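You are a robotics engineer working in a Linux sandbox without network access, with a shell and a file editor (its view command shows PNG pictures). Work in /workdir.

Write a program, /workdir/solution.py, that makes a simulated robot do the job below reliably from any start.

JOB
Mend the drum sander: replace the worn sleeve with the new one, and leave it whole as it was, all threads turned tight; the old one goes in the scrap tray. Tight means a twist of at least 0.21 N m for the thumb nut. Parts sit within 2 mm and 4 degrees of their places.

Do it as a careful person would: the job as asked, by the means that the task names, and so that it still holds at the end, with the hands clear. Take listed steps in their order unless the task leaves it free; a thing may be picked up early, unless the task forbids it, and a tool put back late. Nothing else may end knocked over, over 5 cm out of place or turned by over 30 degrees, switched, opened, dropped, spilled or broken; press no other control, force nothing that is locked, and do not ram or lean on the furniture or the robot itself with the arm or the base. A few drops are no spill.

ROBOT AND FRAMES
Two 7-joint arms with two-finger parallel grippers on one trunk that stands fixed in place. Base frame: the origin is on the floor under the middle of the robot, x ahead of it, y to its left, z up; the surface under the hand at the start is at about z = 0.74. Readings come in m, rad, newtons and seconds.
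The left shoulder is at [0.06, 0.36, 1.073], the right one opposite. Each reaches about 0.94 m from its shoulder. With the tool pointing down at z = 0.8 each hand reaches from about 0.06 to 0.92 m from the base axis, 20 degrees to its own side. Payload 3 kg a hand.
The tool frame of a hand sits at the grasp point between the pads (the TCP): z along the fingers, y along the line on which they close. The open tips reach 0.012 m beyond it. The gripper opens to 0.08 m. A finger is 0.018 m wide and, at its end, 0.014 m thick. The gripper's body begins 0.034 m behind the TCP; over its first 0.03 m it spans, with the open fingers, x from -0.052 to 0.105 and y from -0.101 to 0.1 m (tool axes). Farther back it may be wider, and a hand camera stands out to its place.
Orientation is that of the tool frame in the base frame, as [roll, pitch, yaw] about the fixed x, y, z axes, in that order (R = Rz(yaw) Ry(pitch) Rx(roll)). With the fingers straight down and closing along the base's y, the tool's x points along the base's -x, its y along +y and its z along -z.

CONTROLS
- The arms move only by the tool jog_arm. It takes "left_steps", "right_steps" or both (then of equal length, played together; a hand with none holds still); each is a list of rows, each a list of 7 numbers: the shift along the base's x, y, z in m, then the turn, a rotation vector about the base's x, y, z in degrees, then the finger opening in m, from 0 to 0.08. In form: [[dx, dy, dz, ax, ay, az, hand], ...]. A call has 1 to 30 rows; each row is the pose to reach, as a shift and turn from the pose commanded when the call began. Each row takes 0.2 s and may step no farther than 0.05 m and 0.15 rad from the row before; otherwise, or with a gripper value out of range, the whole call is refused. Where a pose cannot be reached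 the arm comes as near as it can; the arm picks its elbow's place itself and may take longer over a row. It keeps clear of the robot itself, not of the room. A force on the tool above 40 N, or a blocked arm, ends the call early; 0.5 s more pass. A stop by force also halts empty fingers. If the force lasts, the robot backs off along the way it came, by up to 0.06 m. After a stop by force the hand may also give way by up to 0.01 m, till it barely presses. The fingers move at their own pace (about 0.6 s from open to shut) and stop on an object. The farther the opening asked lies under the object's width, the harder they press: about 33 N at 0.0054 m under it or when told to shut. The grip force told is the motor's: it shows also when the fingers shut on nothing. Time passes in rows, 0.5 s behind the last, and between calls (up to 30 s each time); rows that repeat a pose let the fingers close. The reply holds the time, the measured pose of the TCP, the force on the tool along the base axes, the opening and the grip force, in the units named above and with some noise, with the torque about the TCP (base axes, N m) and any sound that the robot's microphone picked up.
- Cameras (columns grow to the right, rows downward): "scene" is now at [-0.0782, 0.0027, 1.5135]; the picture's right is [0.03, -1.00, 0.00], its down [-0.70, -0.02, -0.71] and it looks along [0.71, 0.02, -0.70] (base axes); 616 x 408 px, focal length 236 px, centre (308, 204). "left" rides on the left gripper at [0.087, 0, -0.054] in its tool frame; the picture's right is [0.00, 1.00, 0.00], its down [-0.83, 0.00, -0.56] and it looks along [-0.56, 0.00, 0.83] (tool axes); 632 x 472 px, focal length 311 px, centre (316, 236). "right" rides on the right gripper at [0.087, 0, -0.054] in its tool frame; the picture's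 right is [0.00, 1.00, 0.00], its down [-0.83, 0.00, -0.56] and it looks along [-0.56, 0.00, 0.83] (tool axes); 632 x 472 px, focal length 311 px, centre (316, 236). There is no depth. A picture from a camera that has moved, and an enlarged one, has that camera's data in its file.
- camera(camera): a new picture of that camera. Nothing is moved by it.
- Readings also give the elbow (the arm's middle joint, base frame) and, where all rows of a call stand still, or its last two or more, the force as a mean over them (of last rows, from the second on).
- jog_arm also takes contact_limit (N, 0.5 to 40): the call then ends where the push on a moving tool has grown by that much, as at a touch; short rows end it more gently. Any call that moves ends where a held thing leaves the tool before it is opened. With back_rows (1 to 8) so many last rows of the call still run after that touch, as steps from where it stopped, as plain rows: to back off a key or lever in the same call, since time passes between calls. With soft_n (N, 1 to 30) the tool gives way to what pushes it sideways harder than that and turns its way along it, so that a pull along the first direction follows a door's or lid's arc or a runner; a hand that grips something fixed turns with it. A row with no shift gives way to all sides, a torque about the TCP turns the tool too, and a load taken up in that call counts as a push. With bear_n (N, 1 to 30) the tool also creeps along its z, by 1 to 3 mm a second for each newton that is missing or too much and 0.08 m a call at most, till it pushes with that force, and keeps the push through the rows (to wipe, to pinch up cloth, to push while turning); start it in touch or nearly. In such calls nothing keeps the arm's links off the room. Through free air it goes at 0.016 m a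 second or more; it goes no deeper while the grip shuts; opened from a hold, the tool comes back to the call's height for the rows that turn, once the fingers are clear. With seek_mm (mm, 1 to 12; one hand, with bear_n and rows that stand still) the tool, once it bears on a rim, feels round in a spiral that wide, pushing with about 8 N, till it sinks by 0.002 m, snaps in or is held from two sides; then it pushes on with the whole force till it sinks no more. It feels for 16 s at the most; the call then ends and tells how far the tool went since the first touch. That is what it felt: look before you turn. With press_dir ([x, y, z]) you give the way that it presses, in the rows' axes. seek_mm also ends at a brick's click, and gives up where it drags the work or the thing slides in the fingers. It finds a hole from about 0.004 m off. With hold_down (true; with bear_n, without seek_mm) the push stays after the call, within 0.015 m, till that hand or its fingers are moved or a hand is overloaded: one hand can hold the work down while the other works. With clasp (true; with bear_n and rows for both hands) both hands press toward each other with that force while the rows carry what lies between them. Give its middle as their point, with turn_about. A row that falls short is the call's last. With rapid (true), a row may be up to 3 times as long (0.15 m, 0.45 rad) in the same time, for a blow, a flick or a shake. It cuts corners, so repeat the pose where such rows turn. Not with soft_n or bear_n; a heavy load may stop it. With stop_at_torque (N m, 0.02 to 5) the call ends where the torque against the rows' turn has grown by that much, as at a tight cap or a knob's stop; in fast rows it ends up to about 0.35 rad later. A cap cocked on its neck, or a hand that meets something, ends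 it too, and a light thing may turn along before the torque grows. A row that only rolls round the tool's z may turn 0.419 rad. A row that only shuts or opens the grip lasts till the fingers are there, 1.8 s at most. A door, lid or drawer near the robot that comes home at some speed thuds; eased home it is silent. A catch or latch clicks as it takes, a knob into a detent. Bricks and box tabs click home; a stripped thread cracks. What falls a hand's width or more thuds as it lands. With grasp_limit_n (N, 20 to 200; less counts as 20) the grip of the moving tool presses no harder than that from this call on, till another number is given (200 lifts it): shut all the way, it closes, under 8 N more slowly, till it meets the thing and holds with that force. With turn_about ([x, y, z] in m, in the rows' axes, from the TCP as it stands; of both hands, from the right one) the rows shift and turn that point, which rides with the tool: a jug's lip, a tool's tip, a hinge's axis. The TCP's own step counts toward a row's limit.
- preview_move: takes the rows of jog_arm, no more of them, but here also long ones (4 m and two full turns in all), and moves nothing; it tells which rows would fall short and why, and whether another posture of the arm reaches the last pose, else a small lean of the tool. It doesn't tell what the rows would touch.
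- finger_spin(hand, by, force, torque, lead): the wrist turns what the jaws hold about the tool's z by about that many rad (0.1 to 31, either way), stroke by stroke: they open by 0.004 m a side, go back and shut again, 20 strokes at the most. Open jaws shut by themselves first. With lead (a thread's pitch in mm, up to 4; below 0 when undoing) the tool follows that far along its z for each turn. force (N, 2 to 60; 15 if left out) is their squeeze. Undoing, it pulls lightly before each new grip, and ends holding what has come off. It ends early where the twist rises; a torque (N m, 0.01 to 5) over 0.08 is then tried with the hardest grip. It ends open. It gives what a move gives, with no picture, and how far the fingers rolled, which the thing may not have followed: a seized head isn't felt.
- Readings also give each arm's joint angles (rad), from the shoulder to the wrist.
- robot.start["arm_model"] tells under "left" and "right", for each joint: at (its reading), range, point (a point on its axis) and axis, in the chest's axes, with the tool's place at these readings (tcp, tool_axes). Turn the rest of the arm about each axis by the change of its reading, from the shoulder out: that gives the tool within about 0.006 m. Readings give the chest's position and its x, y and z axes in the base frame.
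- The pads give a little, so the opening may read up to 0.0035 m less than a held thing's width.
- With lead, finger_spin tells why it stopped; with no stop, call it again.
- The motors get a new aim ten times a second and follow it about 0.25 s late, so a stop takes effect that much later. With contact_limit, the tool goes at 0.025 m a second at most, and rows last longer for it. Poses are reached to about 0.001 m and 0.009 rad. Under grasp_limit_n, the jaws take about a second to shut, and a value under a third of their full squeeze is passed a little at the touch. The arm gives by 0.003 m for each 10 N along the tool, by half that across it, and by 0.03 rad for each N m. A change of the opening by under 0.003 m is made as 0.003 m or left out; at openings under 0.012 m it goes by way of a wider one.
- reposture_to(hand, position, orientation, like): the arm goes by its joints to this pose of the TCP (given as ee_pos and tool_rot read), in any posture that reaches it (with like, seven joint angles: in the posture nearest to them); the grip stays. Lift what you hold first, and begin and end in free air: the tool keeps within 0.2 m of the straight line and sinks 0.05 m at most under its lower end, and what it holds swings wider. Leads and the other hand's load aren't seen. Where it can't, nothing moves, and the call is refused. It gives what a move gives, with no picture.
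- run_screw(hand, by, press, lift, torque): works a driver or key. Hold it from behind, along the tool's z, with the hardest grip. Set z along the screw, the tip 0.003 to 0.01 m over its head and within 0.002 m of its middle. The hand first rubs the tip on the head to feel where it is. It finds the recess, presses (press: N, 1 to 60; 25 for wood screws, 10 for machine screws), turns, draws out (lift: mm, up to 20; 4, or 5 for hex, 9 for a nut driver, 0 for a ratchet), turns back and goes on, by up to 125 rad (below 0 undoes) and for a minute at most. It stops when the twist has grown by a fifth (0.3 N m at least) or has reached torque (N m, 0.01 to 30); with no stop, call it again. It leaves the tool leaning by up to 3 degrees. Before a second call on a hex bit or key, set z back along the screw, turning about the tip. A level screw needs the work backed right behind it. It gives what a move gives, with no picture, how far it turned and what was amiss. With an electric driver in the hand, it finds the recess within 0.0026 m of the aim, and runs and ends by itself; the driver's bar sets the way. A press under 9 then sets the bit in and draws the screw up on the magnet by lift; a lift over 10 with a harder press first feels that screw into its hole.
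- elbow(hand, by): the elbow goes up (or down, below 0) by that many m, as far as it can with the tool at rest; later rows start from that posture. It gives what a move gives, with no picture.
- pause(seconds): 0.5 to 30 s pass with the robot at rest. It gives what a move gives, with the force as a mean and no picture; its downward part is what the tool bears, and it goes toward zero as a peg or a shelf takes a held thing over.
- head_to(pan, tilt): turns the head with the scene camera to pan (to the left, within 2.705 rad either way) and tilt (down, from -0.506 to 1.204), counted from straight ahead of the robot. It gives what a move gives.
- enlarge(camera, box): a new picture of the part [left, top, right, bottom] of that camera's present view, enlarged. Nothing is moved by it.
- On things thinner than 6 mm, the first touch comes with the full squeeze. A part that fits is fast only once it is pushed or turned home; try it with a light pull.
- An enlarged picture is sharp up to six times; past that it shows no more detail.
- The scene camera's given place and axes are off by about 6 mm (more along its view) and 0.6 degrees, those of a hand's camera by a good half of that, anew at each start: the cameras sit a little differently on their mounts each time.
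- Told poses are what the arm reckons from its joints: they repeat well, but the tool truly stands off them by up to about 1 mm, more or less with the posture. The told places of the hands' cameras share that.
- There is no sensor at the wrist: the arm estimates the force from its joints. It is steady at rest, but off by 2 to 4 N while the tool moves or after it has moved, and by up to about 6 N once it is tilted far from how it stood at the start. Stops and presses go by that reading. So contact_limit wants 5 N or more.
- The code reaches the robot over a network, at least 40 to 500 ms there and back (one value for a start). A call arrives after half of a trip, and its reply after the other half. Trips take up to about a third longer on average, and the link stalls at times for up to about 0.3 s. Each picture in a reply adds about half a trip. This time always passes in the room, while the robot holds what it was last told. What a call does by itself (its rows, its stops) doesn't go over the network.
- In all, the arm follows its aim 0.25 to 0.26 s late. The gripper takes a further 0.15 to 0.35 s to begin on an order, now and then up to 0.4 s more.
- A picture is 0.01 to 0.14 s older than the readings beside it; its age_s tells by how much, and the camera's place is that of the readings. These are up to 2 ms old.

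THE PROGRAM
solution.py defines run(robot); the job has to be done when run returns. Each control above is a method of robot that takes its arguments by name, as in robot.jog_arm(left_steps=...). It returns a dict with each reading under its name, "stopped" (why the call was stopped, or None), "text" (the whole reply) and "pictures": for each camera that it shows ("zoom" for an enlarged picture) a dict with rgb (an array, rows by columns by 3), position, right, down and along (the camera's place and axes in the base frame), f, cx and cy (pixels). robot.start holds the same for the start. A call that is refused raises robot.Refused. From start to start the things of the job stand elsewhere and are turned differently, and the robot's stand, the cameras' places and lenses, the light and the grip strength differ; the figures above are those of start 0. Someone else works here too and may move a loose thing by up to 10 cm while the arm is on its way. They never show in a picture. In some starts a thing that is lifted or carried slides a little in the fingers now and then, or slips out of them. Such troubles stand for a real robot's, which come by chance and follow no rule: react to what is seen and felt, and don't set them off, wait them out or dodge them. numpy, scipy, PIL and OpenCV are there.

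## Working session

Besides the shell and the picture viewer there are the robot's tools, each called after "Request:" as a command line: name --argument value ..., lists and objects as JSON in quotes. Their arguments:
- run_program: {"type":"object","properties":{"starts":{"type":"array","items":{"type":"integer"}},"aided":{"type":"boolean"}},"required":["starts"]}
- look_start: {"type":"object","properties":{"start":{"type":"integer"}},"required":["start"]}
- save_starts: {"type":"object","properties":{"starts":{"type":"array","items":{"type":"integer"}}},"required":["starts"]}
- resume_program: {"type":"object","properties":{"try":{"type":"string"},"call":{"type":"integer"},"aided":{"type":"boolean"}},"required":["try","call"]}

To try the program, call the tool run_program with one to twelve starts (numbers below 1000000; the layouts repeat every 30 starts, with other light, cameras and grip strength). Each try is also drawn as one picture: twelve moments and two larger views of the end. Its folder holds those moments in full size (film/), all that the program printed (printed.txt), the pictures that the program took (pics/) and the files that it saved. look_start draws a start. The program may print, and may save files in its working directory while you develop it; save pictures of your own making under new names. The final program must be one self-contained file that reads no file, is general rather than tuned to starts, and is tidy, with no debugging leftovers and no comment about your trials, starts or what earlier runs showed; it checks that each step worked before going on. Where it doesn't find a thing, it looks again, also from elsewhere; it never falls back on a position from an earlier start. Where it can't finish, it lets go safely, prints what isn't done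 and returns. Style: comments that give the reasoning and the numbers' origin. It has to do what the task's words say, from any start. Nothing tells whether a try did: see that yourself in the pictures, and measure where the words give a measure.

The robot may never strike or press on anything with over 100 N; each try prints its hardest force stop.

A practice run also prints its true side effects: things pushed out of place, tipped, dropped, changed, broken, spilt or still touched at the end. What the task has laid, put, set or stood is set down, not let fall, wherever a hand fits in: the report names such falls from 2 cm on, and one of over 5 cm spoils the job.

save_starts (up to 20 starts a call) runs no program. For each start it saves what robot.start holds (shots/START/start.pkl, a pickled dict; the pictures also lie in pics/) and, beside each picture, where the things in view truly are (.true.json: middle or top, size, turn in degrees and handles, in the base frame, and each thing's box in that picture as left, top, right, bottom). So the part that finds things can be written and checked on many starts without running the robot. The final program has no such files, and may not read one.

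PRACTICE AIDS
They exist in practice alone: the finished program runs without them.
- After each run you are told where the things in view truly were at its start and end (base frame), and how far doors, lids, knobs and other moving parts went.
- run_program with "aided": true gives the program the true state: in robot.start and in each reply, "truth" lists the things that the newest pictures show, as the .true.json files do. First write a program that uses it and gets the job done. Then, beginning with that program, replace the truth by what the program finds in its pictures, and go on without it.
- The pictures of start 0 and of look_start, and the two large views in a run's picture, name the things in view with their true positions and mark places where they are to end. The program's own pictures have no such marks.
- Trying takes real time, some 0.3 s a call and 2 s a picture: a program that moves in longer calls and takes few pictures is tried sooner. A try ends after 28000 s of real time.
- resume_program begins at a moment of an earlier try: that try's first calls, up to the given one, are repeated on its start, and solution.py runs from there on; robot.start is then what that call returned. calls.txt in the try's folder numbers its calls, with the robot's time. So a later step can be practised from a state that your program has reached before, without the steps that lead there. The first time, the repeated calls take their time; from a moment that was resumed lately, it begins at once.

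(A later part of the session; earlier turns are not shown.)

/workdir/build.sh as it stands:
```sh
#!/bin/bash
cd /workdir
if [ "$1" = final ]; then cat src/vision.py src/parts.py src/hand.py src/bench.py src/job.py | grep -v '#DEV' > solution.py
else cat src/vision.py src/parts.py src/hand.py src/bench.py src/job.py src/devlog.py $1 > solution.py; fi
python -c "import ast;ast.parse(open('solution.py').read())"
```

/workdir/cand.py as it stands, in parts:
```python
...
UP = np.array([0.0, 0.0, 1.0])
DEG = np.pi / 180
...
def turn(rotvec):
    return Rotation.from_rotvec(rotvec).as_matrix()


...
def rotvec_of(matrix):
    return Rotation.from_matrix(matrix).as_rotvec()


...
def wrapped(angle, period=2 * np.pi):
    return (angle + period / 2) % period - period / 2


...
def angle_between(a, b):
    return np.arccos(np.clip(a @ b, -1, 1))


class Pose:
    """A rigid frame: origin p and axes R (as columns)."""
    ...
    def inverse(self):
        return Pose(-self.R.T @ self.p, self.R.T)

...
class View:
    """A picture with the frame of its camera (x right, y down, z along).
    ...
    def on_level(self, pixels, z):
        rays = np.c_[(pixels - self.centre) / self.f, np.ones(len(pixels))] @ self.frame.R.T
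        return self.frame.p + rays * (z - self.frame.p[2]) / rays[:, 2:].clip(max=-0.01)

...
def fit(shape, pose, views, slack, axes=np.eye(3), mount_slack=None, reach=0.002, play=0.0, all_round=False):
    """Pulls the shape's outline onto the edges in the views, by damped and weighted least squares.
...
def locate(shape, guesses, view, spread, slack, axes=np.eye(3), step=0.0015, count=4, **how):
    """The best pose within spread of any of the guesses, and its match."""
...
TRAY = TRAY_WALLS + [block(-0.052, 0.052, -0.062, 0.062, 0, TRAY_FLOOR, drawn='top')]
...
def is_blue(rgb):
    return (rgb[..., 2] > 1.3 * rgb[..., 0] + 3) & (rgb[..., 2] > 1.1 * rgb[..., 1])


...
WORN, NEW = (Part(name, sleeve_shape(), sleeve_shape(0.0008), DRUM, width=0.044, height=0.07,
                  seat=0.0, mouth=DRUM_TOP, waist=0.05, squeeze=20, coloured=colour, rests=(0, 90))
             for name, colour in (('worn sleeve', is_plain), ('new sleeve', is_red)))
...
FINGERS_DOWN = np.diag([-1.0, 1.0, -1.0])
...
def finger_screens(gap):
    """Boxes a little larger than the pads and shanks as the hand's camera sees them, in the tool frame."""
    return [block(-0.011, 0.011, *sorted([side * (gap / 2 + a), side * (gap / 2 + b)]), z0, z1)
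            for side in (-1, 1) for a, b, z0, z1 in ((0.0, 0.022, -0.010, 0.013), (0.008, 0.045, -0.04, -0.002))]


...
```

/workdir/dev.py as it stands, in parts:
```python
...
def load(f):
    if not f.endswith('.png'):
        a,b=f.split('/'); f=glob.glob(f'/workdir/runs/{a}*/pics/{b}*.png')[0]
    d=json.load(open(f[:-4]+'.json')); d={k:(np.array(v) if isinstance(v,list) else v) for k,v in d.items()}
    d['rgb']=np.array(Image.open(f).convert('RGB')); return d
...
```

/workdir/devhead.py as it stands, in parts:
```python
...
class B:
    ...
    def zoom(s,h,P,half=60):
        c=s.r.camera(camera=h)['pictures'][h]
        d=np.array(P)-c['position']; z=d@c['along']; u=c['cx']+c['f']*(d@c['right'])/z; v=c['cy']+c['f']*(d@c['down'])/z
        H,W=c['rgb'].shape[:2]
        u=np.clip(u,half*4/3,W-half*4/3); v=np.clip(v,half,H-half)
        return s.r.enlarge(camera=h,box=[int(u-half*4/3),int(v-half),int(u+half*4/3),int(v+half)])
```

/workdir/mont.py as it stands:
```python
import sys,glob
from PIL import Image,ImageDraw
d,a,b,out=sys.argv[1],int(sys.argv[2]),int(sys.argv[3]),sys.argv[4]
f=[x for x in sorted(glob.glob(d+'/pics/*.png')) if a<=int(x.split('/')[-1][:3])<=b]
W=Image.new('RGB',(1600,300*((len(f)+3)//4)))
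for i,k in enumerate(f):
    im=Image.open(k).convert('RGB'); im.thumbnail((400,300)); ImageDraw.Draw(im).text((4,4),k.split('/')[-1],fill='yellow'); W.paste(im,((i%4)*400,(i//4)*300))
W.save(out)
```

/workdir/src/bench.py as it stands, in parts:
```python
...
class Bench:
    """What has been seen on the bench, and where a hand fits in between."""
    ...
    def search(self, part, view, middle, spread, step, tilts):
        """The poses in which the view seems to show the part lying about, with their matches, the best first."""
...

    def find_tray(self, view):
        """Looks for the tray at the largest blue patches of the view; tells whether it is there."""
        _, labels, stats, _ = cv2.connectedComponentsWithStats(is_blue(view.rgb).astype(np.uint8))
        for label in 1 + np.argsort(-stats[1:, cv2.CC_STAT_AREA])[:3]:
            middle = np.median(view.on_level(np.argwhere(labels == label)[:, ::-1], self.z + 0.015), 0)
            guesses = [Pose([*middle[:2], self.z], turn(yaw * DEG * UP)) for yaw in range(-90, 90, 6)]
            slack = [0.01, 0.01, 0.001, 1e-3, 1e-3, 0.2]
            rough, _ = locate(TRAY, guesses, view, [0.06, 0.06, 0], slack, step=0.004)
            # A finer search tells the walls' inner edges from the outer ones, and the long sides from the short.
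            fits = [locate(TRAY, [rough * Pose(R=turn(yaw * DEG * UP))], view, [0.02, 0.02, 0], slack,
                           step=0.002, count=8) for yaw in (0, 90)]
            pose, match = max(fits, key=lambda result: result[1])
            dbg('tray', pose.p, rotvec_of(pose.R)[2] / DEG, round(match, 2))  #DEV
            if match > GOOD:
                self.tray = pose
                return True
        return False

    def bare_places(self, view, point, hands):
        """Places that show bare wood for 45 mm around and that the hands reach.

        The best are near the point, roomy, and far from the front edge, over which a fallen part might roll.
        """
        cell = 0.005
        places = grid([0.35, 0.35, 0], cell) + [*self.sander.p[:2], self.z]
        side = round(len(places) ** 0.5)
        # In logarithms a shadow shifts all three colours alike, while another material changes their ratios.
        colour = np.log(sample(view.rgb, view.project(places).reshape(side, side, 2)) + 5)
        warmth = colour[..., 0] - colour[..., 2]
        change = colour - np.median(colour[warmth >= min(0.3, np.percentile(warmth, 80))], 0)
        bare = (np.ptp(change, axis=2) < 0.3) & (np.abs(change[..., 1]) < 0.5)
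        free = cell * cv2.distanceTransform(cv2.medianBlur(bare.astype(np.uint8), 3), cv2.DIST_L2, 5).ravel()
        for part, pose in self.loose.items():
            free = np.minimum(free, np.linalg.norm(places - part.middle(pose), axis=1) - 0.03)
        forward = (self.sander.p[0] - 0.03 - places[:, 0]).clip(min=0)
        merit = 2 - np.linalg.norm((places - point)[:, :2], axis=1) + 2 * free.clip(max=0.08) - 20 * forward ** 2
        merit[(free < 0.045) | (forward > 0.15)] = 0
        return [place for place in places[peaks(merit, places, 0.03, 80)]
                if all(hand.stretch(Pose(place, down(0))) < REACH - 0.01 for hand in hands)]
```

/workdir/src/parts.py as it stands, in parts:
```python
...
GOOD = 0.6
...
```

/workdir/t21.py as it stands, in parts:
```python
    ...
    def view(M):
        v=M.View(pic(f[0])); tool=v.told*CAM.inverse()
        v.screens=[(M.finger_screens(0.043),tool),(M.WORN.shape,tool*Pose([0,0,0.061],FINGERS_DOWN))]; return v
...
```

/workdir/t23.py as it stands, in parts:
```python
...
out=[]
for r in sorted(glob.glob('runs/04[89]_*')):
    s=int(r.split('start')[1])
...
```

```bash
cd /workdir && for s in 487 517 502; do ls runs/050_start$s/pics | grep -E "(left|right).png" | tr '\n' ' '; echo; done; python3 mont.py runs/050_start487 130 158 pics/m487.png; python3 mont.py runs/050_start517 130 158 pics/m517.png
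sed -e "s#runs/04\[89\]_\*#runs/050_*#" t23.py > t23b.py && python3 t23b.py >/dev/null && (python3 t26.py 0 > /tmp/a0.txt 2>&1 & python3 t26.py 1 > /tmp/a1.txt 2>&1; wait); (python3 t27.py 0 > /tmp/a0.txt 2>&1 & python3 t27.py 1 > /tmp/a1.txt 2>&1; wait); sort /tmp/a0.txt /tmp/a1.txt | grep -v -E "^scene (49|50[013459]|51[59])"
```

```text
000_left.png 000_right.png 001_left.png 002_right.png 011_left.png 034_right.png 149_right.png 160_right.png 
000_left.png 000_right.png 001_left.png 002_right.png 011_left.png 033_right.png 144_right.png 157_right.png 
000_left.png 000_right.png 001_left.png 002_right.png 011_left.png 033_right.png 140_left.png 151_left.png 
free  487 160 |  2.0  0 0.84 |  2.0  0 0.84 |  3.3  0 0.60 |  3.3  0 0.60
free  499 152 |  0.5  0 0.96 |  0.5  0 0.96 |  0.6  0 0.89 |  0.6  0 0.89
free  500 158 |  1.2  0 0.92 |  1.2  0 0.92 |  1.3  0 0.90 |  1.3  0 0.90
free  501 147 |  1.2  0 0.79 |  1.2  0 0.79 |  1.4  0 0.84 |  1.4  0 0.84
free  502 151 |  1.0  0 0.91 |  1.0  0 0.91 |  1.3  0 0.85 |  1.3  0 0.85
free  503 159 |  0.4  0 0.75 |  0.4  0 0.75 |  0.7  0 0.79 |  0.7  0 0.79
free  504 158 |  0.3  0 0.96 |  0.3  0 0.96 |  0.4  0 0.89 |  0.4  0 0.89
free  505 157 |  1.6  0 0.74 |  1.6  0 0.74 |  1.6  0 0.79 |  1.6  0 0.79
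free  509 150 |  0.4  0 0.85 |  0.4  0 0.85 |  0.6  0 0.86 |  0.6  0 0.86
free  515 149 |  0.2  0 0.78 |  0.2  0 0.78 |  0.5  0 0.82 |  0.5  0 0.82
free  517 157 |  0.4  0 0.84 |  0.4  0 0.84 |  0.4  0 0.86 |  0.4  0 0.86
free  519 154 |  1.3  0 0.92 |  1.3  0 0.92 |  1.5  0 0.90 |  1.5  0 0.90
held  487 149 | 14.2 90 0.76 | 14.2 90 0.76 | 14.2 90 0.70 | 14.2 90 0.70
held  499 142 |  0.5  0 0.88 |  0.5  0 0.88 |  2.5  0 0.73 |  2.5  0 0.73
held  500 146 |  1.5  0 0.97 |  1.5  0 0.97 |  1.5  0 0.95 |  1.5  0 0.95
held  501 136 |  1.1  0 0.92 |  1.1  0 0.92 |  1.2  0 0.92 |  1.2  0 0.92
held  502 140 |  1.4  0 0.87 |  1.4  0 0.87 |  1.6  0 0.90 |  1.6  0 0.90
held  503 147 |  0.8  0 0.91 |  0.8  0 0.91 |  0.9  0 0.88 |  0.9  0 0.88
held  504 147 |  0.7  0 0.97 |  0.7  0 0.97 |  0.8  0 0.92 |  0.8  0 0.92
held  505 147 |  1.3  0 0.88 |  1.3  0 0.88 |  2.7  0 0.68 |  2.7  0 0.68
held  509 138 |  0.8  0 0.93 |  0.8  0 0.93 |  0.8  0 0.95 |  0.8  0 0.95
held  515 138 |  0.5  0 0.97 |  0.5  0 0.97 |  0.6  0 0.91 |  0.6  0 0.91
held  517 144 |  0.7  0 0.92 |  0.7  0 0.92 |  0.8  0 0.90 |  0.8  0 0.90
held  519 142 |  1.1  0 0.94 |  1.1  0 0.94 |  1.3  0 0.93 |  1.3  0 0.93
scene 487 053 |  3.8  1 0.88 |  3.8  1 0.88 |  2.4  2 0.90 |  2.4  2 0.90
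scene 487 131 |  3.7  1 0.90 |  3.7  1 0.90 |  2.8  2 0.89 |  2.8  2 0.89
scene 502 052 |  3.9  0 0.91 |  3.9  0 0.91 |  3.1  0 0.87 |  3.1  0 0.87
scene 502 123 |  2.5  0 0.89 |  2.5  0 0.89 |  3.1  0 0.87 |  3.1  0 0.87
scene 517 052 |  0.1  1 0.94 |  1.4  0 0.87 |  1.8  0 0.85 |  1.8  0 0.85
scene 517 127 |  0.1  1 0.93 |  1.4  0 0.87 |  1.9  0 0.85 |  1.9  0 0.85
```

View /workdir/pics/m487.png

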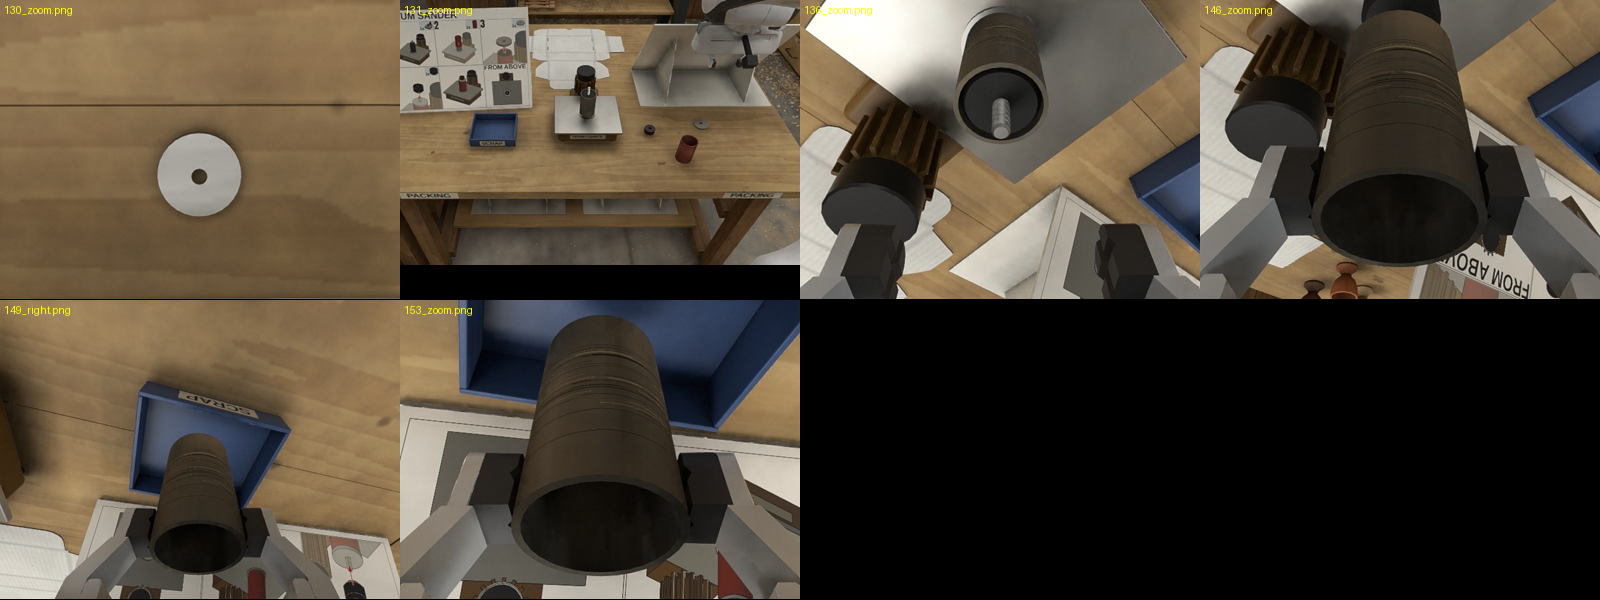

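```bash
cd /workdir && cat > t30.py <<'E'
import json,sys,glob,re,pickle,time,numpy as np
from PIL import Image
from cand import *
def pic(p):
    d=json.load(open(p[:-4]+'.json')); d['rgb']=np.array(Image.open(p).convert('RGB')); return d
CAM=Pose([0.087,0,-0.054],turn(rotvec_of(np.column_stack([[0,1,0],[-0.83,0,-0.56],[-0.56,0,0.83]]))))
M={**pickle.load(open('/tmp/mounts0.pkl','rb')),**pickle.load(open('/tmp/mounts1.pkl','rb'))}
slack = [0.01, 0.01, 0.001, 1e-3, 1e-3, 0.2]
sh=lambda r:(r[0].p.round(4).tolist(),round(rotvec_of(r[0].R)[2]/DEG,1),round(r[1],2))
for s,f,p,held in ((487,'149_right',[0.67,0.165,0.74],1),(487,'160_right',[0.67,0.165,0.74],0),(505,'147_left',[0.67,0.215,0.74],1),(499,'142_left',[0.62,0.215,0.74],1)):
    v=View(pic(f'runs/050_start{s}/pics/{f}.png'),Pose(*M[s,f[4:]])); tool=v.told*CAM.inverse()
    v.screens=[(finger_screens(0.043),tool)]+[(WORN.shape,tool*Pose([0,0,0.061],FINGERS_DOWN))]*held
    _, labels, stats, _ = cv2.connectedComponentsWithStats(is_blue(v.rgb).astype(np.uint8))
    middle = np.median(v.on_level(np.argwhere(labels == 1 + np.argmax(stats[1:,4]))[:, ::-1], 0.755), 0)
    r=locate(TRAY,[Pose([*middle[:2], 0.74], turn(yaw * DEG * UP)) for yaw in range(-90, 90, 6)],v,[0.06,0.06,0],slack,step=0.004)
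    print(s,f,'mount',(1000*M[s,f[4:]][0]).round(1),'rough',sh(r))
    for y in (0,90): print('   ',y,sh(locate(TRAY,[r[0]*Pose(R=turn(y*DEG*UP))],v,[0.02,0.02,0],slack,step=0.002,count=8)))
    print('    truth',sh(fit(TRAY,Pose(p),[v],slack)),'free z',sh(fit(TRAY,Pose(p),[v],[0.01,0.01,0.01,1e-3,1e-3,0.2])))
for s,a,b in ((487,150,156),(517,145,152),(502,141,147)):
    for f in sorted(glob.glob(f'runs/050_start{s}/pics/*zoom.png')):
        if a<=int(f.split('/')[-1][:3])<=b:
            t=View(pic(f)).told*CAM.inverse(); print(s,f[-12:],t.p.round(4),'lean',round(angle_between(t.R[:,2],-UP)/DEG,1))
E
python3 t30.py
```

```text
487 149_right mount [ 1.   2.3 -1.2] rough ([0.6805, 0.1553, 0.7403], np.float64(-89.9), 0.71)
    0 ([0.6804, 0.1554, 0.7404], np.float64(-89.8), 0.7)
    90 ([0.6704, 0.1624, 0.7404], np.float64(0.2), 0.64)
    truth ([0.6704, 0.1654, 0.7405], np.float64(0.1), 0.69) free z ([0.6703, 0.1654, 0.7407], np.float64(0.1), 0.69)
487 160_right mount [ 1.   2.3 -1.2] rough ([0.6712, 0.1622, 0.7409], np.float64(0.1), 0.6)
    0 ([0.671, 0.1618, 0.7418], np.float64(0.2), 0.6)
    90 ([0.6812, 0.1549, 0.7412], np.float64(90.1), 0.55)
    truth ([0.6717, 0.1639, 0.7374], np.float64(0.1), 0.82) free z ([0.6719, 0.1639, 0.7355], np.float64(0.1), 0.86)
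505 147_left mount [0.6 2.7 0.3] rough ([0.6697, 0.2152, 0.7407], np.float64(0.1), 0.69)
    0 ([0.6697, 0.2123, 0.7408], np.float64(0.2), 0.68)
    90 ([0.6796, 0.2222, 0.7412], np.float64(90.2), 0.59)
    truth ([0.6697, 0.2153, 0.741], np.float64(0.2), 0.7) free z ([0.6697, 0.2153, 0.7411], np.float64(0.2), 0.71)
499 142_left mount [ 0.3 -1.5  3.4] rough ([0.6193, 0.2174, 0.741], np.float64(-0.1), 0.74)
    0 ([0.6192, 0.2174, 0.7411], np.float64(-0.1), 0.73)
    90 ([0.6294, 0.2244, 0.7407], np.float64(89.9), 0.69)
    truth ([0.6205, 0.2152, 0.7376], np.float64(-0.1), 0.9) free z ([0.6206, 0.2152, 0.7374], np.float64(-0.1), 0.9)
487 153_zoom.png [0.6744 0.1532 0.8343] lean 9.6
517 149_zoom.png [0.6641 0.1619 0.8298] lean 10.7
502 144_zoom.png [0.611  0.1647 0.8293] lean 0.3
```

```bash
cd /workdir && python3 - <<'E'
s=open('src/bench.py').read()
a=s.index("    def find_tray(self, view):"); b=s.index("    def bare_places")
s=s[:a]+'''    def find_tray(self, view):
        """Looks for the tray at the largest blue patches of the view; tells whether it is there."""
        _, labels, stats, _ = cv2.connectedComponentsWithStats(is_blue(view.rgb).astype(np.uint8))
        for label in 1 + np.argsort(-stats[1:, cv2.CC_STAT_AREA])[:3]:
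            middle = np.median(view.on_level(np.argwhere(labels == label)[:, ::-1], self.z + 0.015), 0)
            guesses = [Pose([*middle[:2], self.z], turn(yaw * DEG * UP)) for yaw in range(-90, 90, 6)]
            slack = [0.01, 0.01, 0.002, 1e-3, 1e-3, 0.2]
            rough, _ = locate(TRAY, guesses, view, [0.06, 0.06, 0], slack, step=0.004)
            # A finer search tells the walls' inner edges from the outer ones, and the long sides from the short.
            # At this range a camera misjudges heights by up to 4 mm, so the bench's felt height is what is kept.
            fits = [locate(TRAY, [Pose([*rough.p[:2], self.z], rough.R @ turn(yaw * DEG * UP))], view,
                           [0.02, 0.02, 0.004], slack, step=0.002, count=8) for yaw in (0, 90)]
            pose, match = max(fits, key=lambda result: result[1])
            dbg('tray', pose.p, rotvec_of(pose.R)[2] / DEG, round(match, 2))  #DEV
            if match > GOOD:
                self.tray = Pose([*pose.p[:2], self.z], pose.R)
                return True
        return False

'''+s[b:]
open('src/bench.py','w').write(s)
E
cat src/vision.py src/parts.py src/hand.py src/bench.py src/job.py | grep -v '#DEV' > cand.py; awk 'length>120' cand.py | wc -l
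sed -e "s#runs/04\[89\]_\*#runs/0[45][890]_start[345]*#" t23.py > t23b.py && python3 t23b.py | cut -c1-5 && (python3 t26.py 0 > /tmp/a0.txt 2>&1 & python3 t26.py 1 > /tmp/a1.txt 2>&1; wait)
cat > t31.py <<'E'
import json,sys,glob,re,pickle,time,numpy as np
from PIL import Image
import cand
from cand import *
def pic(p):
    d=json.load(open(p[:-4]+'.json')); d['rgb']=np.array(Image.open(p).convert('RGB')); return d
CAM=Pose([0.087,0,-0.054],turn(rotvec_of(np.column_stack([[0,1,0],[-0.83,0,-0.56],[-0.56,0,0.83]]))))
M={**pickle.load(open('/tmp/mounts0.pkl','rb')),**pickle.load(open('/tmp/mounts1.pkl','rb'))}
log=[]; L=cand.locate
def spy(*a,**k):
    r=L(*a,**k); log.append(r[1]); return r
cand.locate=spy
for s,f,kind,sm,p in pickle.load(open('/tmp/trayset.pkl','rb'))[int(sys.argv[1])::2]:
    v=View(pic(f),Pose(sm) if kind=='scene' else Pose(*M[s,re.search('(left|right)',f).group(1)])); tool=v.told*CAM.inverse()
    if kind!='scene': v.screens=[(finger_screens(0.043 if kind=='held' else 0.058),tool)]
    if kind=='held': v.screens.append((WORN.shape,tool*Pose([0,0,0.061],FINGERS_DOWN)))
    b=Bench(Pose([0.7,0,0.796])); ok=b.find_tray(v); q=b.tray or Pose()
    print(kind,s,f.split("/")[-1][:3],int(ok),'%.1f %.0f %.2f %.2f'%(1000*np.linalg.norm((q.p-p)[:2]),abs(wrapped(rotvec_of(q.R)[2],np.pi))/DEG,max(log[-2:]),min(log[-2:])),flush=True)
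E
(python3 t31.py 0 > /tmp/a0.txt 2>&1 & python3 t31.py 1 > /tmp/a1.txt 2>&1; wait); cat /tmp/a0.txt /tmp/a1.txt > /tmp/a.txt; wc -l < /tmp/a.txt
for k in held free scene; do echo "== $k worst error"; grep ^$k /tmp/a.txt | sort -k5 -n -r | head -5; echo "-- lowest match"; grep ^$k /tmp/a.txt | sort -k7 -n | head -4; done
```

```text
0
127 [
127
== held worst error
held 337 138 1 3.3 0 0.87 0.81
held 427 140 1 2.6 0 0.88 0.81
held 487 149 1 1.7 0 0.89 0.74
held 427 138 1 1.7 0 0.90 0.74
held 502 140 1 1.6 0 0.91 0.74
-- lowest match
held 435 147 1 1.3 0 0.79 0.54
held 337 138 1 3.3 0 0.87 0.81
held 427 140 1 2.6 0 0.88 0.81
held 335 145 1 1.1 0 0.89 0.64
== free worst error
free 487 160 1 2.2 0 0.85 0.58
free 505 157 1 1.7 0 0.79 0.48
free 337 149 1 1.6 0 0.89 0.61
free 519 154 1 1.5 0 0.90 0.51
free 501 147 1 1.4 0 0.84 0.43
-- lowest match
free 505 157 1 1.7 0 0.79 0.48
free 503 159 1 0.7 0 0.80 0.56
free 335 155 1 1.1 0 0.81 0.51
free 333 157 1 1.0 0 0.82 0.56
== scene worst error
scene 431 053 1 8.4 1 0.81 0.60
scene 337 121 1 8.1 2 0.88 0.65
scene 337 052 1 8.1 2 0.88 0.65
scene 336 128 1 7.7 1 0.82 0.57
scene 331 128 1 7.4 1 0.82 0.60
-- lowest match
scene 336 052 1 7.0 1 0.79 0.56
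scene 431 127 1 2.6 1 0.80 0.61
scene 429 053 1 3.0 1 0.81 0.58
scene 431 053 1 8.4 1 0.81 0.60
```

```bash
cd /workdir && ./build.sh final && cmp solution.py cand.py && cp solution.py final_051.py && echo built; grep -c -E "DEV|dbg|truth|open\(|Spy" solution.py
```

```text
built
0
```

Request:
run_program --starts '[607,622,626,627,628,600,601,602,603,606,610,621]' --aided false

```text
start 607: the program ran to its end; ended at 929 s after 290 calls; force stops 0; side effects: none; picture: runs/051_start607/film.png
truly, at the start (base frame, m): new sleeve middle [0.574, -0.368, 0.775], turned 0.0 degrees; clamp washer middle [0.7, -0.105, 0.868], turned -90.0 degrees; thumb nut middle [0.7, -0.105, 0.881], turned -90.0 degrees; worn sleeve middle [0.7, -0.105, 0.831], turned -90.0 degrees; scrap tray top [0.67, 0.165, 0.744], turned -90.0 degrees; scrap tray middle [0.67, 0.165, 0.755], turned -90.0 degrees; sander leaflet middle [0.86, 0.274, 0.873], turned -86.0 degrees; drum sander middle [0.727, -0.105, 0.813], turned -90.0 degrees
truly, at the end (base frame, m): new sleeve middle [0.699, -0.104, 0.831], turned -1.0 degrees; clamp washer middle [0.7, -0.104, 0.868], turned -114.0 degrees; thumb nut middle [0.699, -0.105, 0.881], turned -178.0 degrees; worn sleeve middle [0.677, 0.168, 0.779], turned -120.0 degrees; scrap tray top [0.67, 0.165, 0.744], turned -90.0 degrees
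truly, parts that move: white mailer tuck flap turns from 90 (shut) to 0 (open) degrees: -0 at the start, -0 to -0 on the way, -0 at the end; white mailer lid turns from 90 (shut) to 0 (open) degrees: -0 at the start, -0 to -0 on the way, -0 at the end; white mailer left lid wing turns from 90 (shut) to 0 (open) degrees: 0 at the start, 0 to 0 on the way, 0 at the end; white mailer right lid wing turns from 90 (shut) to 0 (open) degrees: 0 at the start, 0 to 0 on the way, 0 at the end; white mailer back wall turns from 90 (shut) to 0 (open) degrees: -0 at the start, -0 to -0 on the way, -0 at the end; white mailer left back ear turns from 90 (shut) to 0 (open) degrees: 0 at the start, 0 to 0 on the way, 0 at the end; white mailer right back ear turns from 90 (shut) to 0 (open) degrees: 0 at the start, 0 to 0 on the way, 0 at the end
Trouble: stopped in row 3 (right hand): the held thing left the tool; the commanded pose is now the measured one
Trouble: stopped in row 3 (right hand): the held thing left the tool; the commanded pose is now the measured one
Trouble: stopped in row 3 (right hand): the held thing left the tool; the commanded pose is now the measured one
Done: the new sleeve is on, the thumb nut is tight, and the worn sleeve is in the scrap tray.

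start 622: the program ran to its end; ended at 941 s after 269 calls; force stops 0; side effects: none; picture: runs/051_start622/film.png
truly, at the start (base frame, m): new sleeve middle [0.492, -0.199, 0.775], turned 95.0 degrees; clamp washer middle [0.65, -0.105, 0.868], turned -90.0 degrees; thumb nut middle [0.65, -0.105, 0.881], turned -90.0 degrees; worn sleeve middle [0.65, -0.105, 0.831], turned -90.0 degrees; scrap tray top [0.62, 0.165, 0.744], turned -90.0 degrees; scrap tray middle [0.62, 0.165, 0.755], turned -90.0 degrees; drum sander middle [0.677, -0.105, 0.813], turned -90.0 degrees; sander leaflet middle [0.824, 0.294, 0.873], turned -89.0 degrees; mailer leaflet middle [0.833, -0.495, 0.873], turned 90.0 degrees
truly, at the end (base frame, m): new sleeve middle [0.648, -0.104, 0.831], turned 88.0 degrees; clamp washer middle [0.648, -0.104, 0.868], turned -92.0 degrees; thumb nut middle [0.648, -0.105, 0.881], turned -175.0 degrees; worn sleeve middle [0.609, 0.165, 0.779], turned -60.0 degrees; scrap tray top [0.62, 0.165, 0.744], turned -90.0 degrees
truly, parts that move: white mailer tuck flap turns from 90 (shut) to 0 (open) degrees: -0 at the start, -0 to -0 on the way, -0 at the end; white mailer lid turns from 90 (shut) to 0 (open) degrees: -0 at the start, -0 to -0 on the way, -0 at the end; white mailer left lid wing turns from 90 (shut) to 0 (open) degrees: 0 at the start, 0 to 0 on the way, 0 at the end; white mailer right lid wing turns from 90 (shut) to 0 (open) degrees: 0 at the start, 0 to 0 on the way, 0 at the end; white mailer back wall turns from 90 (shut) to 0 (open) degrees: -0 at the start, -0 to -0 on the way, -0 at the end; white mailer left back ear turns from 90 (shut) to 0 (open) degrees: 0 at the start, 0 to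 0 on the way, 0 at the end; white mailer right back ear turns from 90 (shut) to 0 (open) degrees: 0 at the start, 0 to 0 on the way, 0 at the end
Done: the new sleeve is on, the thumb nut is tight, and the worn sleeve is in the scrap tray.

start 626: the program ran to its end; ended at 794 s after 241 calls; force stops 0; side effects: none; picture: runs/051_start626/film.png
truly, at the start (base frame, m): new sleeve middle [0.6, -0.201, 0.775], turned -101.0 degrees; clamp washer middle [0.7, -0.055, 0.868], turned -90.0 degrees; thumb nut middle [0.7, -0.055, 0.881], turned -90.0 degrees; worn sleeve middle [0.7, -0.055, 0.831], turned -90.0 degrees; scrap tray top [0.67, 0.215, 0.744], turned -90.0 degrees; scrap tray middle [0.67, 0.215, 0.755], turned -90.0 degrees; drum sander middle [0.727, -0.055, 0.813], turned -90.0 degrees; sander leaflet middle [0.908, 0.329, 0.873], turned -84.0 degrees
truly, at the end (base frame, m): new sleeve middle [0.7, -0.055, 0.831], turned -98.0 degrees; clamp washer middle [0.699, -0.055, 0.868], turned -88.0 degrees; thumb nut middle [0.7, -0.055, 0.881], turned -121.0 degrees; worn sleeve middle [0.671, 0.214, 0.779], turned -59.0 degrees; scrap tray top [0.67, 0.215, 0.744], turned -90.0 degrees; scrap tray middle [0.67, 0.215, 0.755], turned -90.0 degrees
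truly, parts that move: white mailer tuck flap turns from 90 (shut) to 0 (open) degrees: -0 at the start, -0 to -0 on the way, -0 at the end; white mailer lid turns from 90 (shut) to 0 (open) degrees: -0 at the start, -0 to -0 on the way, -0 at the end; white mailer left lid wing turns from 90 (shut) to 0 (open) degrees: 0 at the start, 0 to 0 on the way, 0 at the end; white mailer right lid wing turns from 90 (shut) to 0 (open) degrees: 0 at the start, 0 to 0 on the way, 0 at the end; white mailer back wall turns from 90 (shut) to 0 (open) degrees: -0 at the start, -0 to -0 on the way, -0 at the end; white mailer left back ear turns from 90 (shut) to 0 (open) degrees: 0 at the start, 0 to 0 on the way, 0 at the end; white mailer right back ear turns from 90 (shut) to 0 (open) degrees: 0 at the start, 0 to 0 on the way, 0 at the end; white mailer left inner wall turns from 90 (shut) to 0 (open) degrees: 0 at the start, 0 to 0 on the way, 0 at the end
Done: the new sleeve is on, the thumb nut is tight, and the worn sleeve is in the scrap tray.

start 627: the program ran to its end; ended at 815 s after 258 calls; force stops 0; side effects: none; picture: runs/051_start627/film.png
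truly, at the start (base frame, m): new sleeve middle [0.638, -0.217, 0.775], turned 136.0 degrees; clamp washer middle [0.7, -0.055, 0.868], turned -90.0 degrees; thumb nut middle [0.7, -0.055, 0.881], turned -90.0 degrees; worn sleeve middle [0.7, -0.055, 0.831], turned -90.0 degrees; scrap tray top [0.67, 0.215, 0.744], turned -90.0 degrees; scrap tray middle [0.67, 0.215, 0.755], turned -90.0 degrees; sander leaflet middle [0.878, 0.33, 0.873], turned -90.0 degrees; drum sander middle [0.727, -0.055, 0.813], turned -90.0 degrees
truly, at the end (base frame, m): new sleeve middle [0.7, -0.055, 0.831], turned 129.0 degrees; clamp washer middle [0.699, -0.055, 0.868], turned -86.0 degrees; thumb nut middle [0.7, -0.055, 0.881], turned -84.0 degrees; worn sleeve middle [0.671, 0.215, 0.779], turned -60.0 degrees; scrap tray top [0.67, 0.215, 0.744], turned -90.0 degrees; scrap tray middle [0.67, 0.215, 0.755], turned -90.0 degrees
truly, parts that move: white mailer tuck flap turns from 90 (shut) to 0 (open) degrees: -0 at the start, -0 to -0 on the way, -0 at the end; white mailer lid turns from 90 (shut) to 0 (open) degrees: -0 at the start, -0 to -0 on the way, -0 at the end; white mailer left lid wing turns from 90 (shut) to 0 (open) degrees: 0 at the start, 0 to 0 on the way, 0 at the end; white mailer right lid wing turns from 90 (shut) to 0 (open) degrees: 0 at the start, 0 to 0 on the way, 0 at the end; white mailer back wall turns from 90 (shut) to 0 (open) degrees: -0 at the start, -0 to -0 on the way, -0 at the end; white mailer left back ear turns from 90 (shut) to 0 (open) degrees: 0 at the start, 0 to 0 on the way, 0 at the end; white mailer right back ear turns from 90 (shut) to 0 (open) degrees: 0 at the start, 0 to 0 on the way, 0 at the end
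Trouble: the clamp washer is no longer where it was
Done: the new sleeve is on, the thumb nut is tight, and the worn sleeve is in the scrap tray.

start 628: the program ran to its end; ended at 835 s after 276 calls; force stops 0; side effects: none; picture: runs/051_start628/film.png
truly, at the start (base frame, m): new sleeve middle [0.585, -0.197, 0.775], turned -82.0 degrees; clamp washer middle [0.7, -0.055, 0.868], turned -90.0 degrees; thumb nut middle [0.7, -0.055, 0.881], turned -90.0 degrees; worn sleeve middle [0.7, -0.055, 0.831], turned -90.0 degrees; scrap tray top [0.67, 0.215, 0.744], turned -90.0 degrees; scrap tray middle [0.67, 0.215, 0.755], turned -90.0 degrees; drum sander middle [0.727, -0.055, 0.813], turned -90.0 degrees; sander leaflet middle [0.855, 0.342, 0.873], turned -92.0 degrees
truly, at the end (base frame, m): new sleeve middle [0.7, -0.055, 0.831], turned -80.0 degrees; clamp washer middle [0.7, -0.054, 0.868], turned -70.0 degrees; thumb nut middle [0.7, -0.055, 0.881], turned -144.0 degrees; worn sleeve middle [0.662, 0.215, 0.779], turned -60.0 degrees; scrap tray top [0.67, 0.215, 0.744], turned -90.0 degrees; scrap tray middle [0.67, 0.215, 0.755], turned -90.0 degrees
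truly, parts that move: white mailer tuck flap turns from 90 (shut) to 0 (open) degrees: -0 at the start, -0 to -0 on the way, -0 at the end; white mailer lid turns from 90 (shut) to 0 (open) degrees: -0 at the start, -0 to -0 on the way, -0 at the end; white mailer left lid wing turns from 90 (shut) to 0 (open) degrees: 0 at the start, 0 to 0 on the way, 0 at the end; white mailer right lid wing turns from 90 (shut) to 0 (open) degrees: 0 at the start, 0 to 0 on the way, 0 at the end; white mailer back wall turns from 90 (shut) to 0 (open) degrees: -0 at the start, -0 to -0 on the way, -0 at the end; white mailer left back ear turns from 90 (shut) to 0 (open) degrees: 0 at the start, 0 to 0 on the way, 0 at the end; white mailer right back ear turns from 90 (shut) to 0 (open) degrees: 0 at the start, 0 to 0 on the way, 0 at the end
Trouble: stopped in row 10 (right hand): the held thing left the tool; the commanded pose is now the measured one
Trouble: stopped in row 7 (left hand): the held thing left the tool; the commanded pose is now the measured one
Done: the new sleeve is on, the thumb nut is tight, and the worn sleeve is in the scrap tray.

start 600: the program ran to its end; ended at 1354 s after 442 calls; force stops 0; side effects: none; picture: runs/051_start600/film.png
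truly, at the start (base frame, m): new sleeve middle [0.597, -0.259, 0.775], turned 171.0 degrees; clamp washer middle [0.65, -0.005, 0.868], turned -90.0 degrees; thumb nut middle [0.65, -0.005, 0.881], turned -90.0 degrees; worn sleeve middle [0.65, -0.005, 0.831], turned -90.0 degrees; scrap tray top [0.62, 0.265, 0.744], turned -90.0 degrees; drum sander middle [0.677, -0.005, 0.813], turned -90.0 degrees; scrap tray middle [0.62, 0.265, 0.755], turned -90.0 degrees; mailer leaflet middle [0.833, -0.395, 0.873], turned 90.0 degrees
truly, at the end (base frame, m): new sleeve middle [0.65, -0.005, 0.831], turned 168.0 degrees; clamp washer middle [0.65, -0.005, 0.868], turned 139.0 degrees; thumb nut middle [0.649, -0.005, 0.881], turned -16.0 degrees; worn sleeve middle [0.621, 0.264, 0.779], turned -60.0 degrees; scrap tray top [0.62, 0.265, 0.744], turned -90.0 degrees; scrap tray middle [0.62, 0.265, 0.755], turned -90.0 degrees
truly, parts that move: white mailer tuck flap turns from 90 (shut) to 0 (open) degrees: -0 at the start, -0 to -0 on the way, -0 at the end; white mailer lid turns from 90 (shut) to 0 (open) degrees: -0 at the start, -0 to -0 on the way, -0 at the end; white mailer left lid wing turns from 90 (shut) to 0 (open) degrees: 0 at the start, 0 to 0 on the way, 0 at the end; white mailer right lid wing turns from 90 (shut) to 0 (open) degrees: 0 at the start, 0 to 0 on the way, 0 at the end; white mailer back wall turns from 90 (shut) to 0 (open) degrees: -0 at the start, -0 to -0 on the way, -0 at the end; white mailer left back ear turns from 90 (shut) to 0 (open) degrees: 0 at the start, 0 to 0 on the way, 0 at the end; white mailer right back ear turns from 90 (shut) to 0 (open) degrees: 0 at the start, 0 to 0 on the way, 0 at the end
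Trouble: stopped in row 9 (right hand): the held thing left the tool; the commanded pose is now the measured one
Trouble: the right hand falls short of a pose
Trouble: stopped in row 11 (right hand): the held thing left the tool; the commanded pose is now the measured one
Trouble: stopped in row 3 (right hand): the held thing left the tool; the commanded pose is now the measured one
Trouble: stopped in row 20 (right hand): the held thing left the tool; the commanded pose is now the measured one
Done: the new sleeve is on, the thumb nut is tight, and the worn sleeve is in the scrap tray.

start 601: the program ran to its end; ended at 780 s after 236 calls; force stops 0; side effects: none; picture: runs/051_start601/film.png
truly, at the start (base frame, m): new sleeve middle [0.505, -0.29, 0.775], turned -58.0 degrees; clamp washer middle [0.65, -0.005, 0.868], turned -90.0 degrees; thumb nut middle [0.65, -0.005, 0.881], turned -90.0 degrees; worn sleeve middle [0.65, -0.005, 0.831], turned -90.0 degrees; scrap tray top [0.62, 0.265, 0.744], turned -90.0 degrees; scrap tray middle [0.62, 0.265, 0.755], turned -90.0 degrees; drum sander middle [0.677, -0.005, 0.813], turned -90.0 degrees
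truly, at the end (base frame, m): new sleeve middle [0.65, -0.005, 0.831], turned -58.0 degrees; clamp washer middle [0.649, -0.005, 0.868], turned -83.0 degrees; thumb nut middle [0.65, -0.005, 0.881], turned -153.0 degrees; worn sleeve middle [0.62, 0.264, 0.779], turned -45.0 degrees; scrap tray top [0.62, 0.265, 0.744], turned -90.0 degrees; scrap tray middle [0.62, 0.265, 0.755], turned -90.0 degrees
truly, parts that move: white mailer tuck flap turns from 90 (shut) to 0 (open) degrees: -0 at the start, -0 to -0 on the way, -0 at the end; white mailer lid turns from 90 (shut) to 0 (open) degrees: -0 at the start, -0 to -0 on the way, -0 at the end; white mailer left lid wing turns from 90 (shut) to 0 (open) degrees: 0 at the start, 0 to 0 on the way, 0 at the end; white mailer right lid wing turns from 90 (shut) to 0 (open) degrees: 0 at the start, 0 to 0 on the way, 0 at the end; white mailer back wall turns from 90 (shut) to 0 (open) degrees: -0 at the start, -0 to -0 on the way, -0 at the end; white mailer left back ear turns from 90 (shut) to 0 (open) degrees: 0 at the start, 0 to 0 on the way, 0 at the end; white mailer right back ear turns from 90 (shut) to 0 (open) degrees: 0 at the start, 0 to 0 on the way, 0 at the end
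Done: the new sleeve is on, the thumb nut is tight, and the worn sleeve is in the scrap tray.

start 602: the program ran to its end; ended at 831 s after 244 calls; force stops 0; side effects: none; picture: runs/051_start602/film.png
truly, at the start (base frame, m): new sleeve middle [0.569, -0.2, 0.775], turned -37.0 degrees; clamp washer middle [0.7, 0.045, 0.868], turned -90.0 degrees; thumb nut middle [0.7, 0.045, 0.881], turned -90.0 degrees; worn sleeve middle [0.7, 0.045, 0.831], turned -90.0 degrees; scrap tray top [0.67, 0.315, 0.744], turned -90.0 degrees; scrap tray middle [0.67, 0.315, 0.755], turned -90.0 degrees; sander leaflet middle [0.889, 0.426, 0.873], turned -81.0 degrees; mailer leaflet middle [0.883, -0.345, 0.873], turned 90.0 degrees; drum sander middle [0.727, 0.045, 0.813], turned -90.0 degrees
truly, at the end (base frame, m): new sleeve middle [0.699, 0.046, 0.831], turned -35.0 degrees; clamp washer middle [0.699, 0.045, 0.868], turned -92.0 degrees; thumb nut middle [0.699, 0.045, 0.881], turned 179.0 degrees; worn sleeve middle [0.67, 0.316, 0.779], turned -60.0 degrees; scrap tray top [0.67, 0.315, 0.744], turned -90.0 degrees; scrap tray middle [0.67, 0.315, 0.755], turned -90.0 degrees
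truly, parts that move: white mailer tuck flap turns from 90 (shut) to 0 (open) degrees: -0 at the start, -0 to -0 on the way, -0 at the end; white mailer lid turns from 90 (shut) to 0 (open) degrees: -0 at the start, -0 to -0 on the way, -0 at the end; white mailer left lid wing turns from 90 (shut) to 0 (open) degrees: 0 at the start, 0 to 0 on the way, 0 at the end; white mailer right lid wing turns from 90 (shut) to 0 (open) degrees: 0 at the start, 0 to 0 on the way, 0 at the end; white mailer back wall turns from 90 (shut) to 0 (open) degrees: -0 at the start, -0 to -0 on the way, -0 at the end; white mailer left back ear turns from 90 (shut) to 0 (open) degrees: 0 at the start, 0 to 0 on the way, 0 at the end; white mailer right back ear turns from 90 (shut) to 0 (open) degrees: 0 at the start, 0 to 0 on the way, 0 at the end
Done: the new sleeve is on, the thumb nut is tight, and the worn sleeve is in the scrap tray.

start 603: the program ran to its end; ended at 831 s after 238 calls; force stops 0; side effects: none; picture: runs/051_start603/film.png
truly, at the start (base frame, m): new sleeve middle [0.602, -0.228, 0.775], turned -164.0 degrees; clamp washer middle [0.7, -0.055, 0.868], turned -90.0 degrees; thumb nut middle [0.7, -0.055, 0.881], turned -90.0 degrees; worn sleeve middle [0.7, -0.055, 0.831], turned -90.0 degrees; scrap tray top [0.67, 0.215, 0.744], turned -90.0 degrees; scrap tray middle [0.67, 0.215, 0.755], turned -90.0 degrees; mailer leaflet middle [0.883, -0.445, 0.873], turned 90.0 degrees; drum sander middle [0.727, -0.055, 0.813], turned -90.0 degrees
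truly, at the end (base frame, m): new sleeve middle [0.699, -0.054, 0.831], turned -160.0 degrees; clamp washer middle [0.7, -0.054, 0.868], turned -10.0 degrees; thumb nut middle [0.699, -0.055, 0.881], turned 31.0 degrees; worn sleeve middle [0.671, 0.214, 0.779], turned -60.0 degrees; scrap tray top [0.67, 0.215, 0.744], turned -90.0 degrees; scrap tray middle [0.67, 0.215, 0.755], turned -90.0 degrees
truly, parts that move: white mailer tuck flap turns from 90 (shut) to 0 (open) degrees: -0 at the start, -0 to -0 on the way, -0 at the end; white mailer lid turns from 90 (shut) to 0 (open) degrees: -0 at the start, -0 to -0 on the way, -0 at the end; white mailer left lid wing turns from 90 (shut) to 0 (open) degrees: 0 at the start, 0 to 0 on the way, 0 at the end; white mailer right lid wing turns from 90 (shut) to 0 (open) degrees: 0 at the start, 0 to 0 on the way, 0 at the end; white mailer back wall turns from 90 (shut) to 0 (open) degrees: -0 at the start, -0 to -0 on the way, -0 at the end; white mailer left back ear turns from 90 (shut) to 0 (open) degrees: 0 at the start, 0 to 0 on the way, 0 at the end; white mailer right back ear turns from 90 (shut) to 0 (open) degrees: 0 at the start, 0 to 0 on the way, 0 at the end
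Done: the new sleeve is on, the thumb nut is tight, and the worn sleeve is in the scrap tray.

start 606: the program ran to its end; ended at 850 s after 265 calls; force stops 0; side effects: none; picture: runs/051_start606/film.png
truly, at the start (base frame, m): new sleeve middle [0.488, -0.221, 0.775], turned -91.0 degrees; clamp washer middle [0.65, -0.055, 0.868], turned -90.0 degrees; thumb nut middle [0.65, -0.055, 0.881], turned -90.0 degrees; worn sleeve middle [0.65, -0.055, 0.831], turned -90.0 degrees; scrap tray top [0.62, 0.215, 0.744], turned -90.0 degrees; scrap tray middle [0.62, 0.215, 0.755], turned -90.0 degrees; sander leaflet middle [0.831, 0.339, 0.873], turned -89.0 degrees; drum sander middle [0.677, -0.055, 0.813], turned -90.0 degrees
truly, at the end (base frame, m): new sleeve middle [0.649, -0.055, 0.831], turned -86.0 degrees; clamp washer middle [0.65, -0.054, 0.868], turned -97.0 degrees; thumb nut middle [0.65, -0.055, 0.881], turned -107.0 degrees; worn sleeve middle [0.621, 0.216, 0.779], turned -44.0 degrees; scrap tray top [0.62, 0.215, 0.744], turned -90.0 degrees; scrap tray middle [0.62, 0.215, 0.755], turned -90.0 degrees
truly, parts that move: white mailer tuck flap turns from 90 (shut) to 0 (open) degrees: -0 at the start, -0 to -0 on the way, -0 at the end; white mailer lid turns from 90 (shut) to 0 (open) degrees: -0 at the start, -0 to -0 on the way, -0 at the end; white mailer left lid wing turns from 90 (shut) to 0 (open) degrees: 0 at the start, 0 to 0 on the way, 0 at the end; white mailer right lid wing turns from 90 (shut) to 0 (open) degrees: 0 at the start, 0 to 0 on the way, 0 at the end; white mailer back wall turns from 90 (shut) to 0 (open) degrees: -0 at the start, -0 to -0 on the way, -0 at the end;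 white mailer left back ear turns from 90 (shut) to 0 (open) degrees: 0 at the start, 0 to 0 on the way, 0 at the end; white mailer right back ear turns from 90 (shut) to 0 (open) degrees: 0 at the start, 0 to 0 on the way, 0 at the end
Trouble: the thumb nut is no longer where it was
Done: the new sleeve is on, the thumb nut is tight, and the worn sleeve is in the scrap tray.

start 610: the program ran to its end; ended at 921 s after 287 calls; force stops 0; side effects: none; picture: runs/051_start610/film.png
truly, at the start (base frame, m): new sleeve middle [0.685, -0.17, 0.775], turned 104.0 degrees; clamp washer middle [0.7, -0.005, 0.868], turned -90.0 degrees; thumb nut middle [0.7, -0.005, 0.881], turned -90.0 degrees; worn sleeve middle [0.7, -0.005, 0.831], turned -90.0 degrees; scrap tray top [0.67, 0.265, 0.744], turned -90.0 degrees; scrap tray middle [0.67, 0.265, 0.755], turned -90.0 degrees; sander leaflet middle [0.912, 0.386, 0.873], turned -88.0 degrees
truly, at the end (base frame, m): new sleeve middle [0.699, -0.005, 0.831], turned -11.0 degrees; clamp washer middle [0.7, -0.005, 0.868], turned -14.0 degrees; thumb nut middle [0.699, -0.005, 0.881], turned -124.0 degrees; worn sleeve middle [0.67, 0.265, 0.779], turned -60.0 degrees; scrap tray top [0.67, 0.265, 0.744], turned -90.0 degrees; scrap tray middle [0.67, 0.265, 0.755], turned -90.0 degrees
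truly, parts that move: white mailer tuck flap turns from 90 (shut) to 0 (open) degrees: -0 at the start, -0 to -0 on the way, -0 at the end; white mailer lid turns from 90 (shut) to 0 (open) degrees: -0 at the start, -0 to -0 on the way, -0 at the end; white mailer left lid wing turns from 90 (shut) to 0 (open) degrees: 0 at the start, 0 to 0 on the way, 0 at the end; white mailer right lid wing turns from 90 (shut) to 0 (open) degrees: 0 at the start, 0 to 0 on the way, 0 at the end; white mailer back wall turns from 90 (shut) to 0 (open) degrees: -0 at the start, -0 to -0 on the way, -0 at the end; white mailer left back ear turns from 90 (shut) to 0 (open) degrees: 0 at the start, 0 to 0 on the way, 0 at the end; white mailer right back ear turns from 90 (shut) to 0 (open) degrees: 0 at the start, 0 to 0 on the way, 0 at the end
Trouble: stopped in row 10 (right hand): the held thing left the tool; the commanded pose is now the measured one
Done: the new sleeve is on, the thumb nut is tight, and the worn sleeve is in the scrap tray.

start 621: the program ran to its end; ended at 569 s after 179 calls; force stops 0; side effects: none; picture: runs/051_start621/film.png
truly, at the start (base frame, m): new sleeve middle [0.648, -0.146, 0.775], turned -92.0 degrees; clamp washer middle [0.7, 0.095, 0.868], turned -90.0 degrees; thumb nut middle [0.7, 0.095, 0.881], turned -90.0 degrees; worn sleeve middle [0.7, 0.095, 0.831], turned -90.0 degrees; scrap tray top [0.67, 0.365, 0.744], turned -90.0 degrees; scrap tray middle [0.67, 0.365, 0.755], turned -90.0 degrees; drum sander middle [0.727, 0.095, 0.813], turned -90.0 degrees
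truly, at the end (base frame, m): new sleeve middle [0.7, 0.095, 0.831], turned -84.0 degrees; clamp washer middle [0.651, 0.234, 0.742], turned -114.0 degrees; thumb nut middle [0.57, -0.06, 0.75], turned -144.0 degrees; worn sleeve middle [0.671, 0.365, 0.779], turned -46.0 degrees; scrap tray top [0.67, 0.365, 0.744], turned -90.0 degrees; scrap tray middle [0.67, 0.365, 0.755], turned -90.0 degrees
truly, parts that move: white mailer tuck flap turns from 90 (shut) to 0 (open) degrees: -0 at the start, -0 to -0 on the way, -0 at the end; white mailer lid turns from 90 (shut) to 0 (open) degrees: -0 at the start, -0 to -0 on the way, -0 at the end; white mailer left lid wing turns from 90 (shut) to 0 (open) degrees: 0 at the start, 0 to 0 on the way, 0 at the end; white mailer right lid wing turns from 90 (shut) to 0 (open) degrees: 0 at the start, 0 to 0 on the way, 0 at the end; white mailer back wall turns from 90 (shut) to 0 (open) degrees: -0 at the start, -0 to -0 on the way, -0 at the end; white mailer left back ear turns from 90 (shut) to 0 (open) degrees: 0 at the start, 0 to 0 on the way, 0 at the end; white mailer right back ear turns from 90 (shut) to 0 (open) degrees: 0 at the start, 0 to 0 on the way, 0 at the end
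Trouble: the clamp washer is no longer where it was
Trouble: no hand gets at the clamp washer
Trouble: no hand gets at the clamp washer
Trouble: no hand gets at the clamp washer
Trouble: no hand gets at the clamp washer
Trouble: no hand gets at the clamp washer
Not done: put on the washer; screw the thumb nut tight; take the hands clear
```

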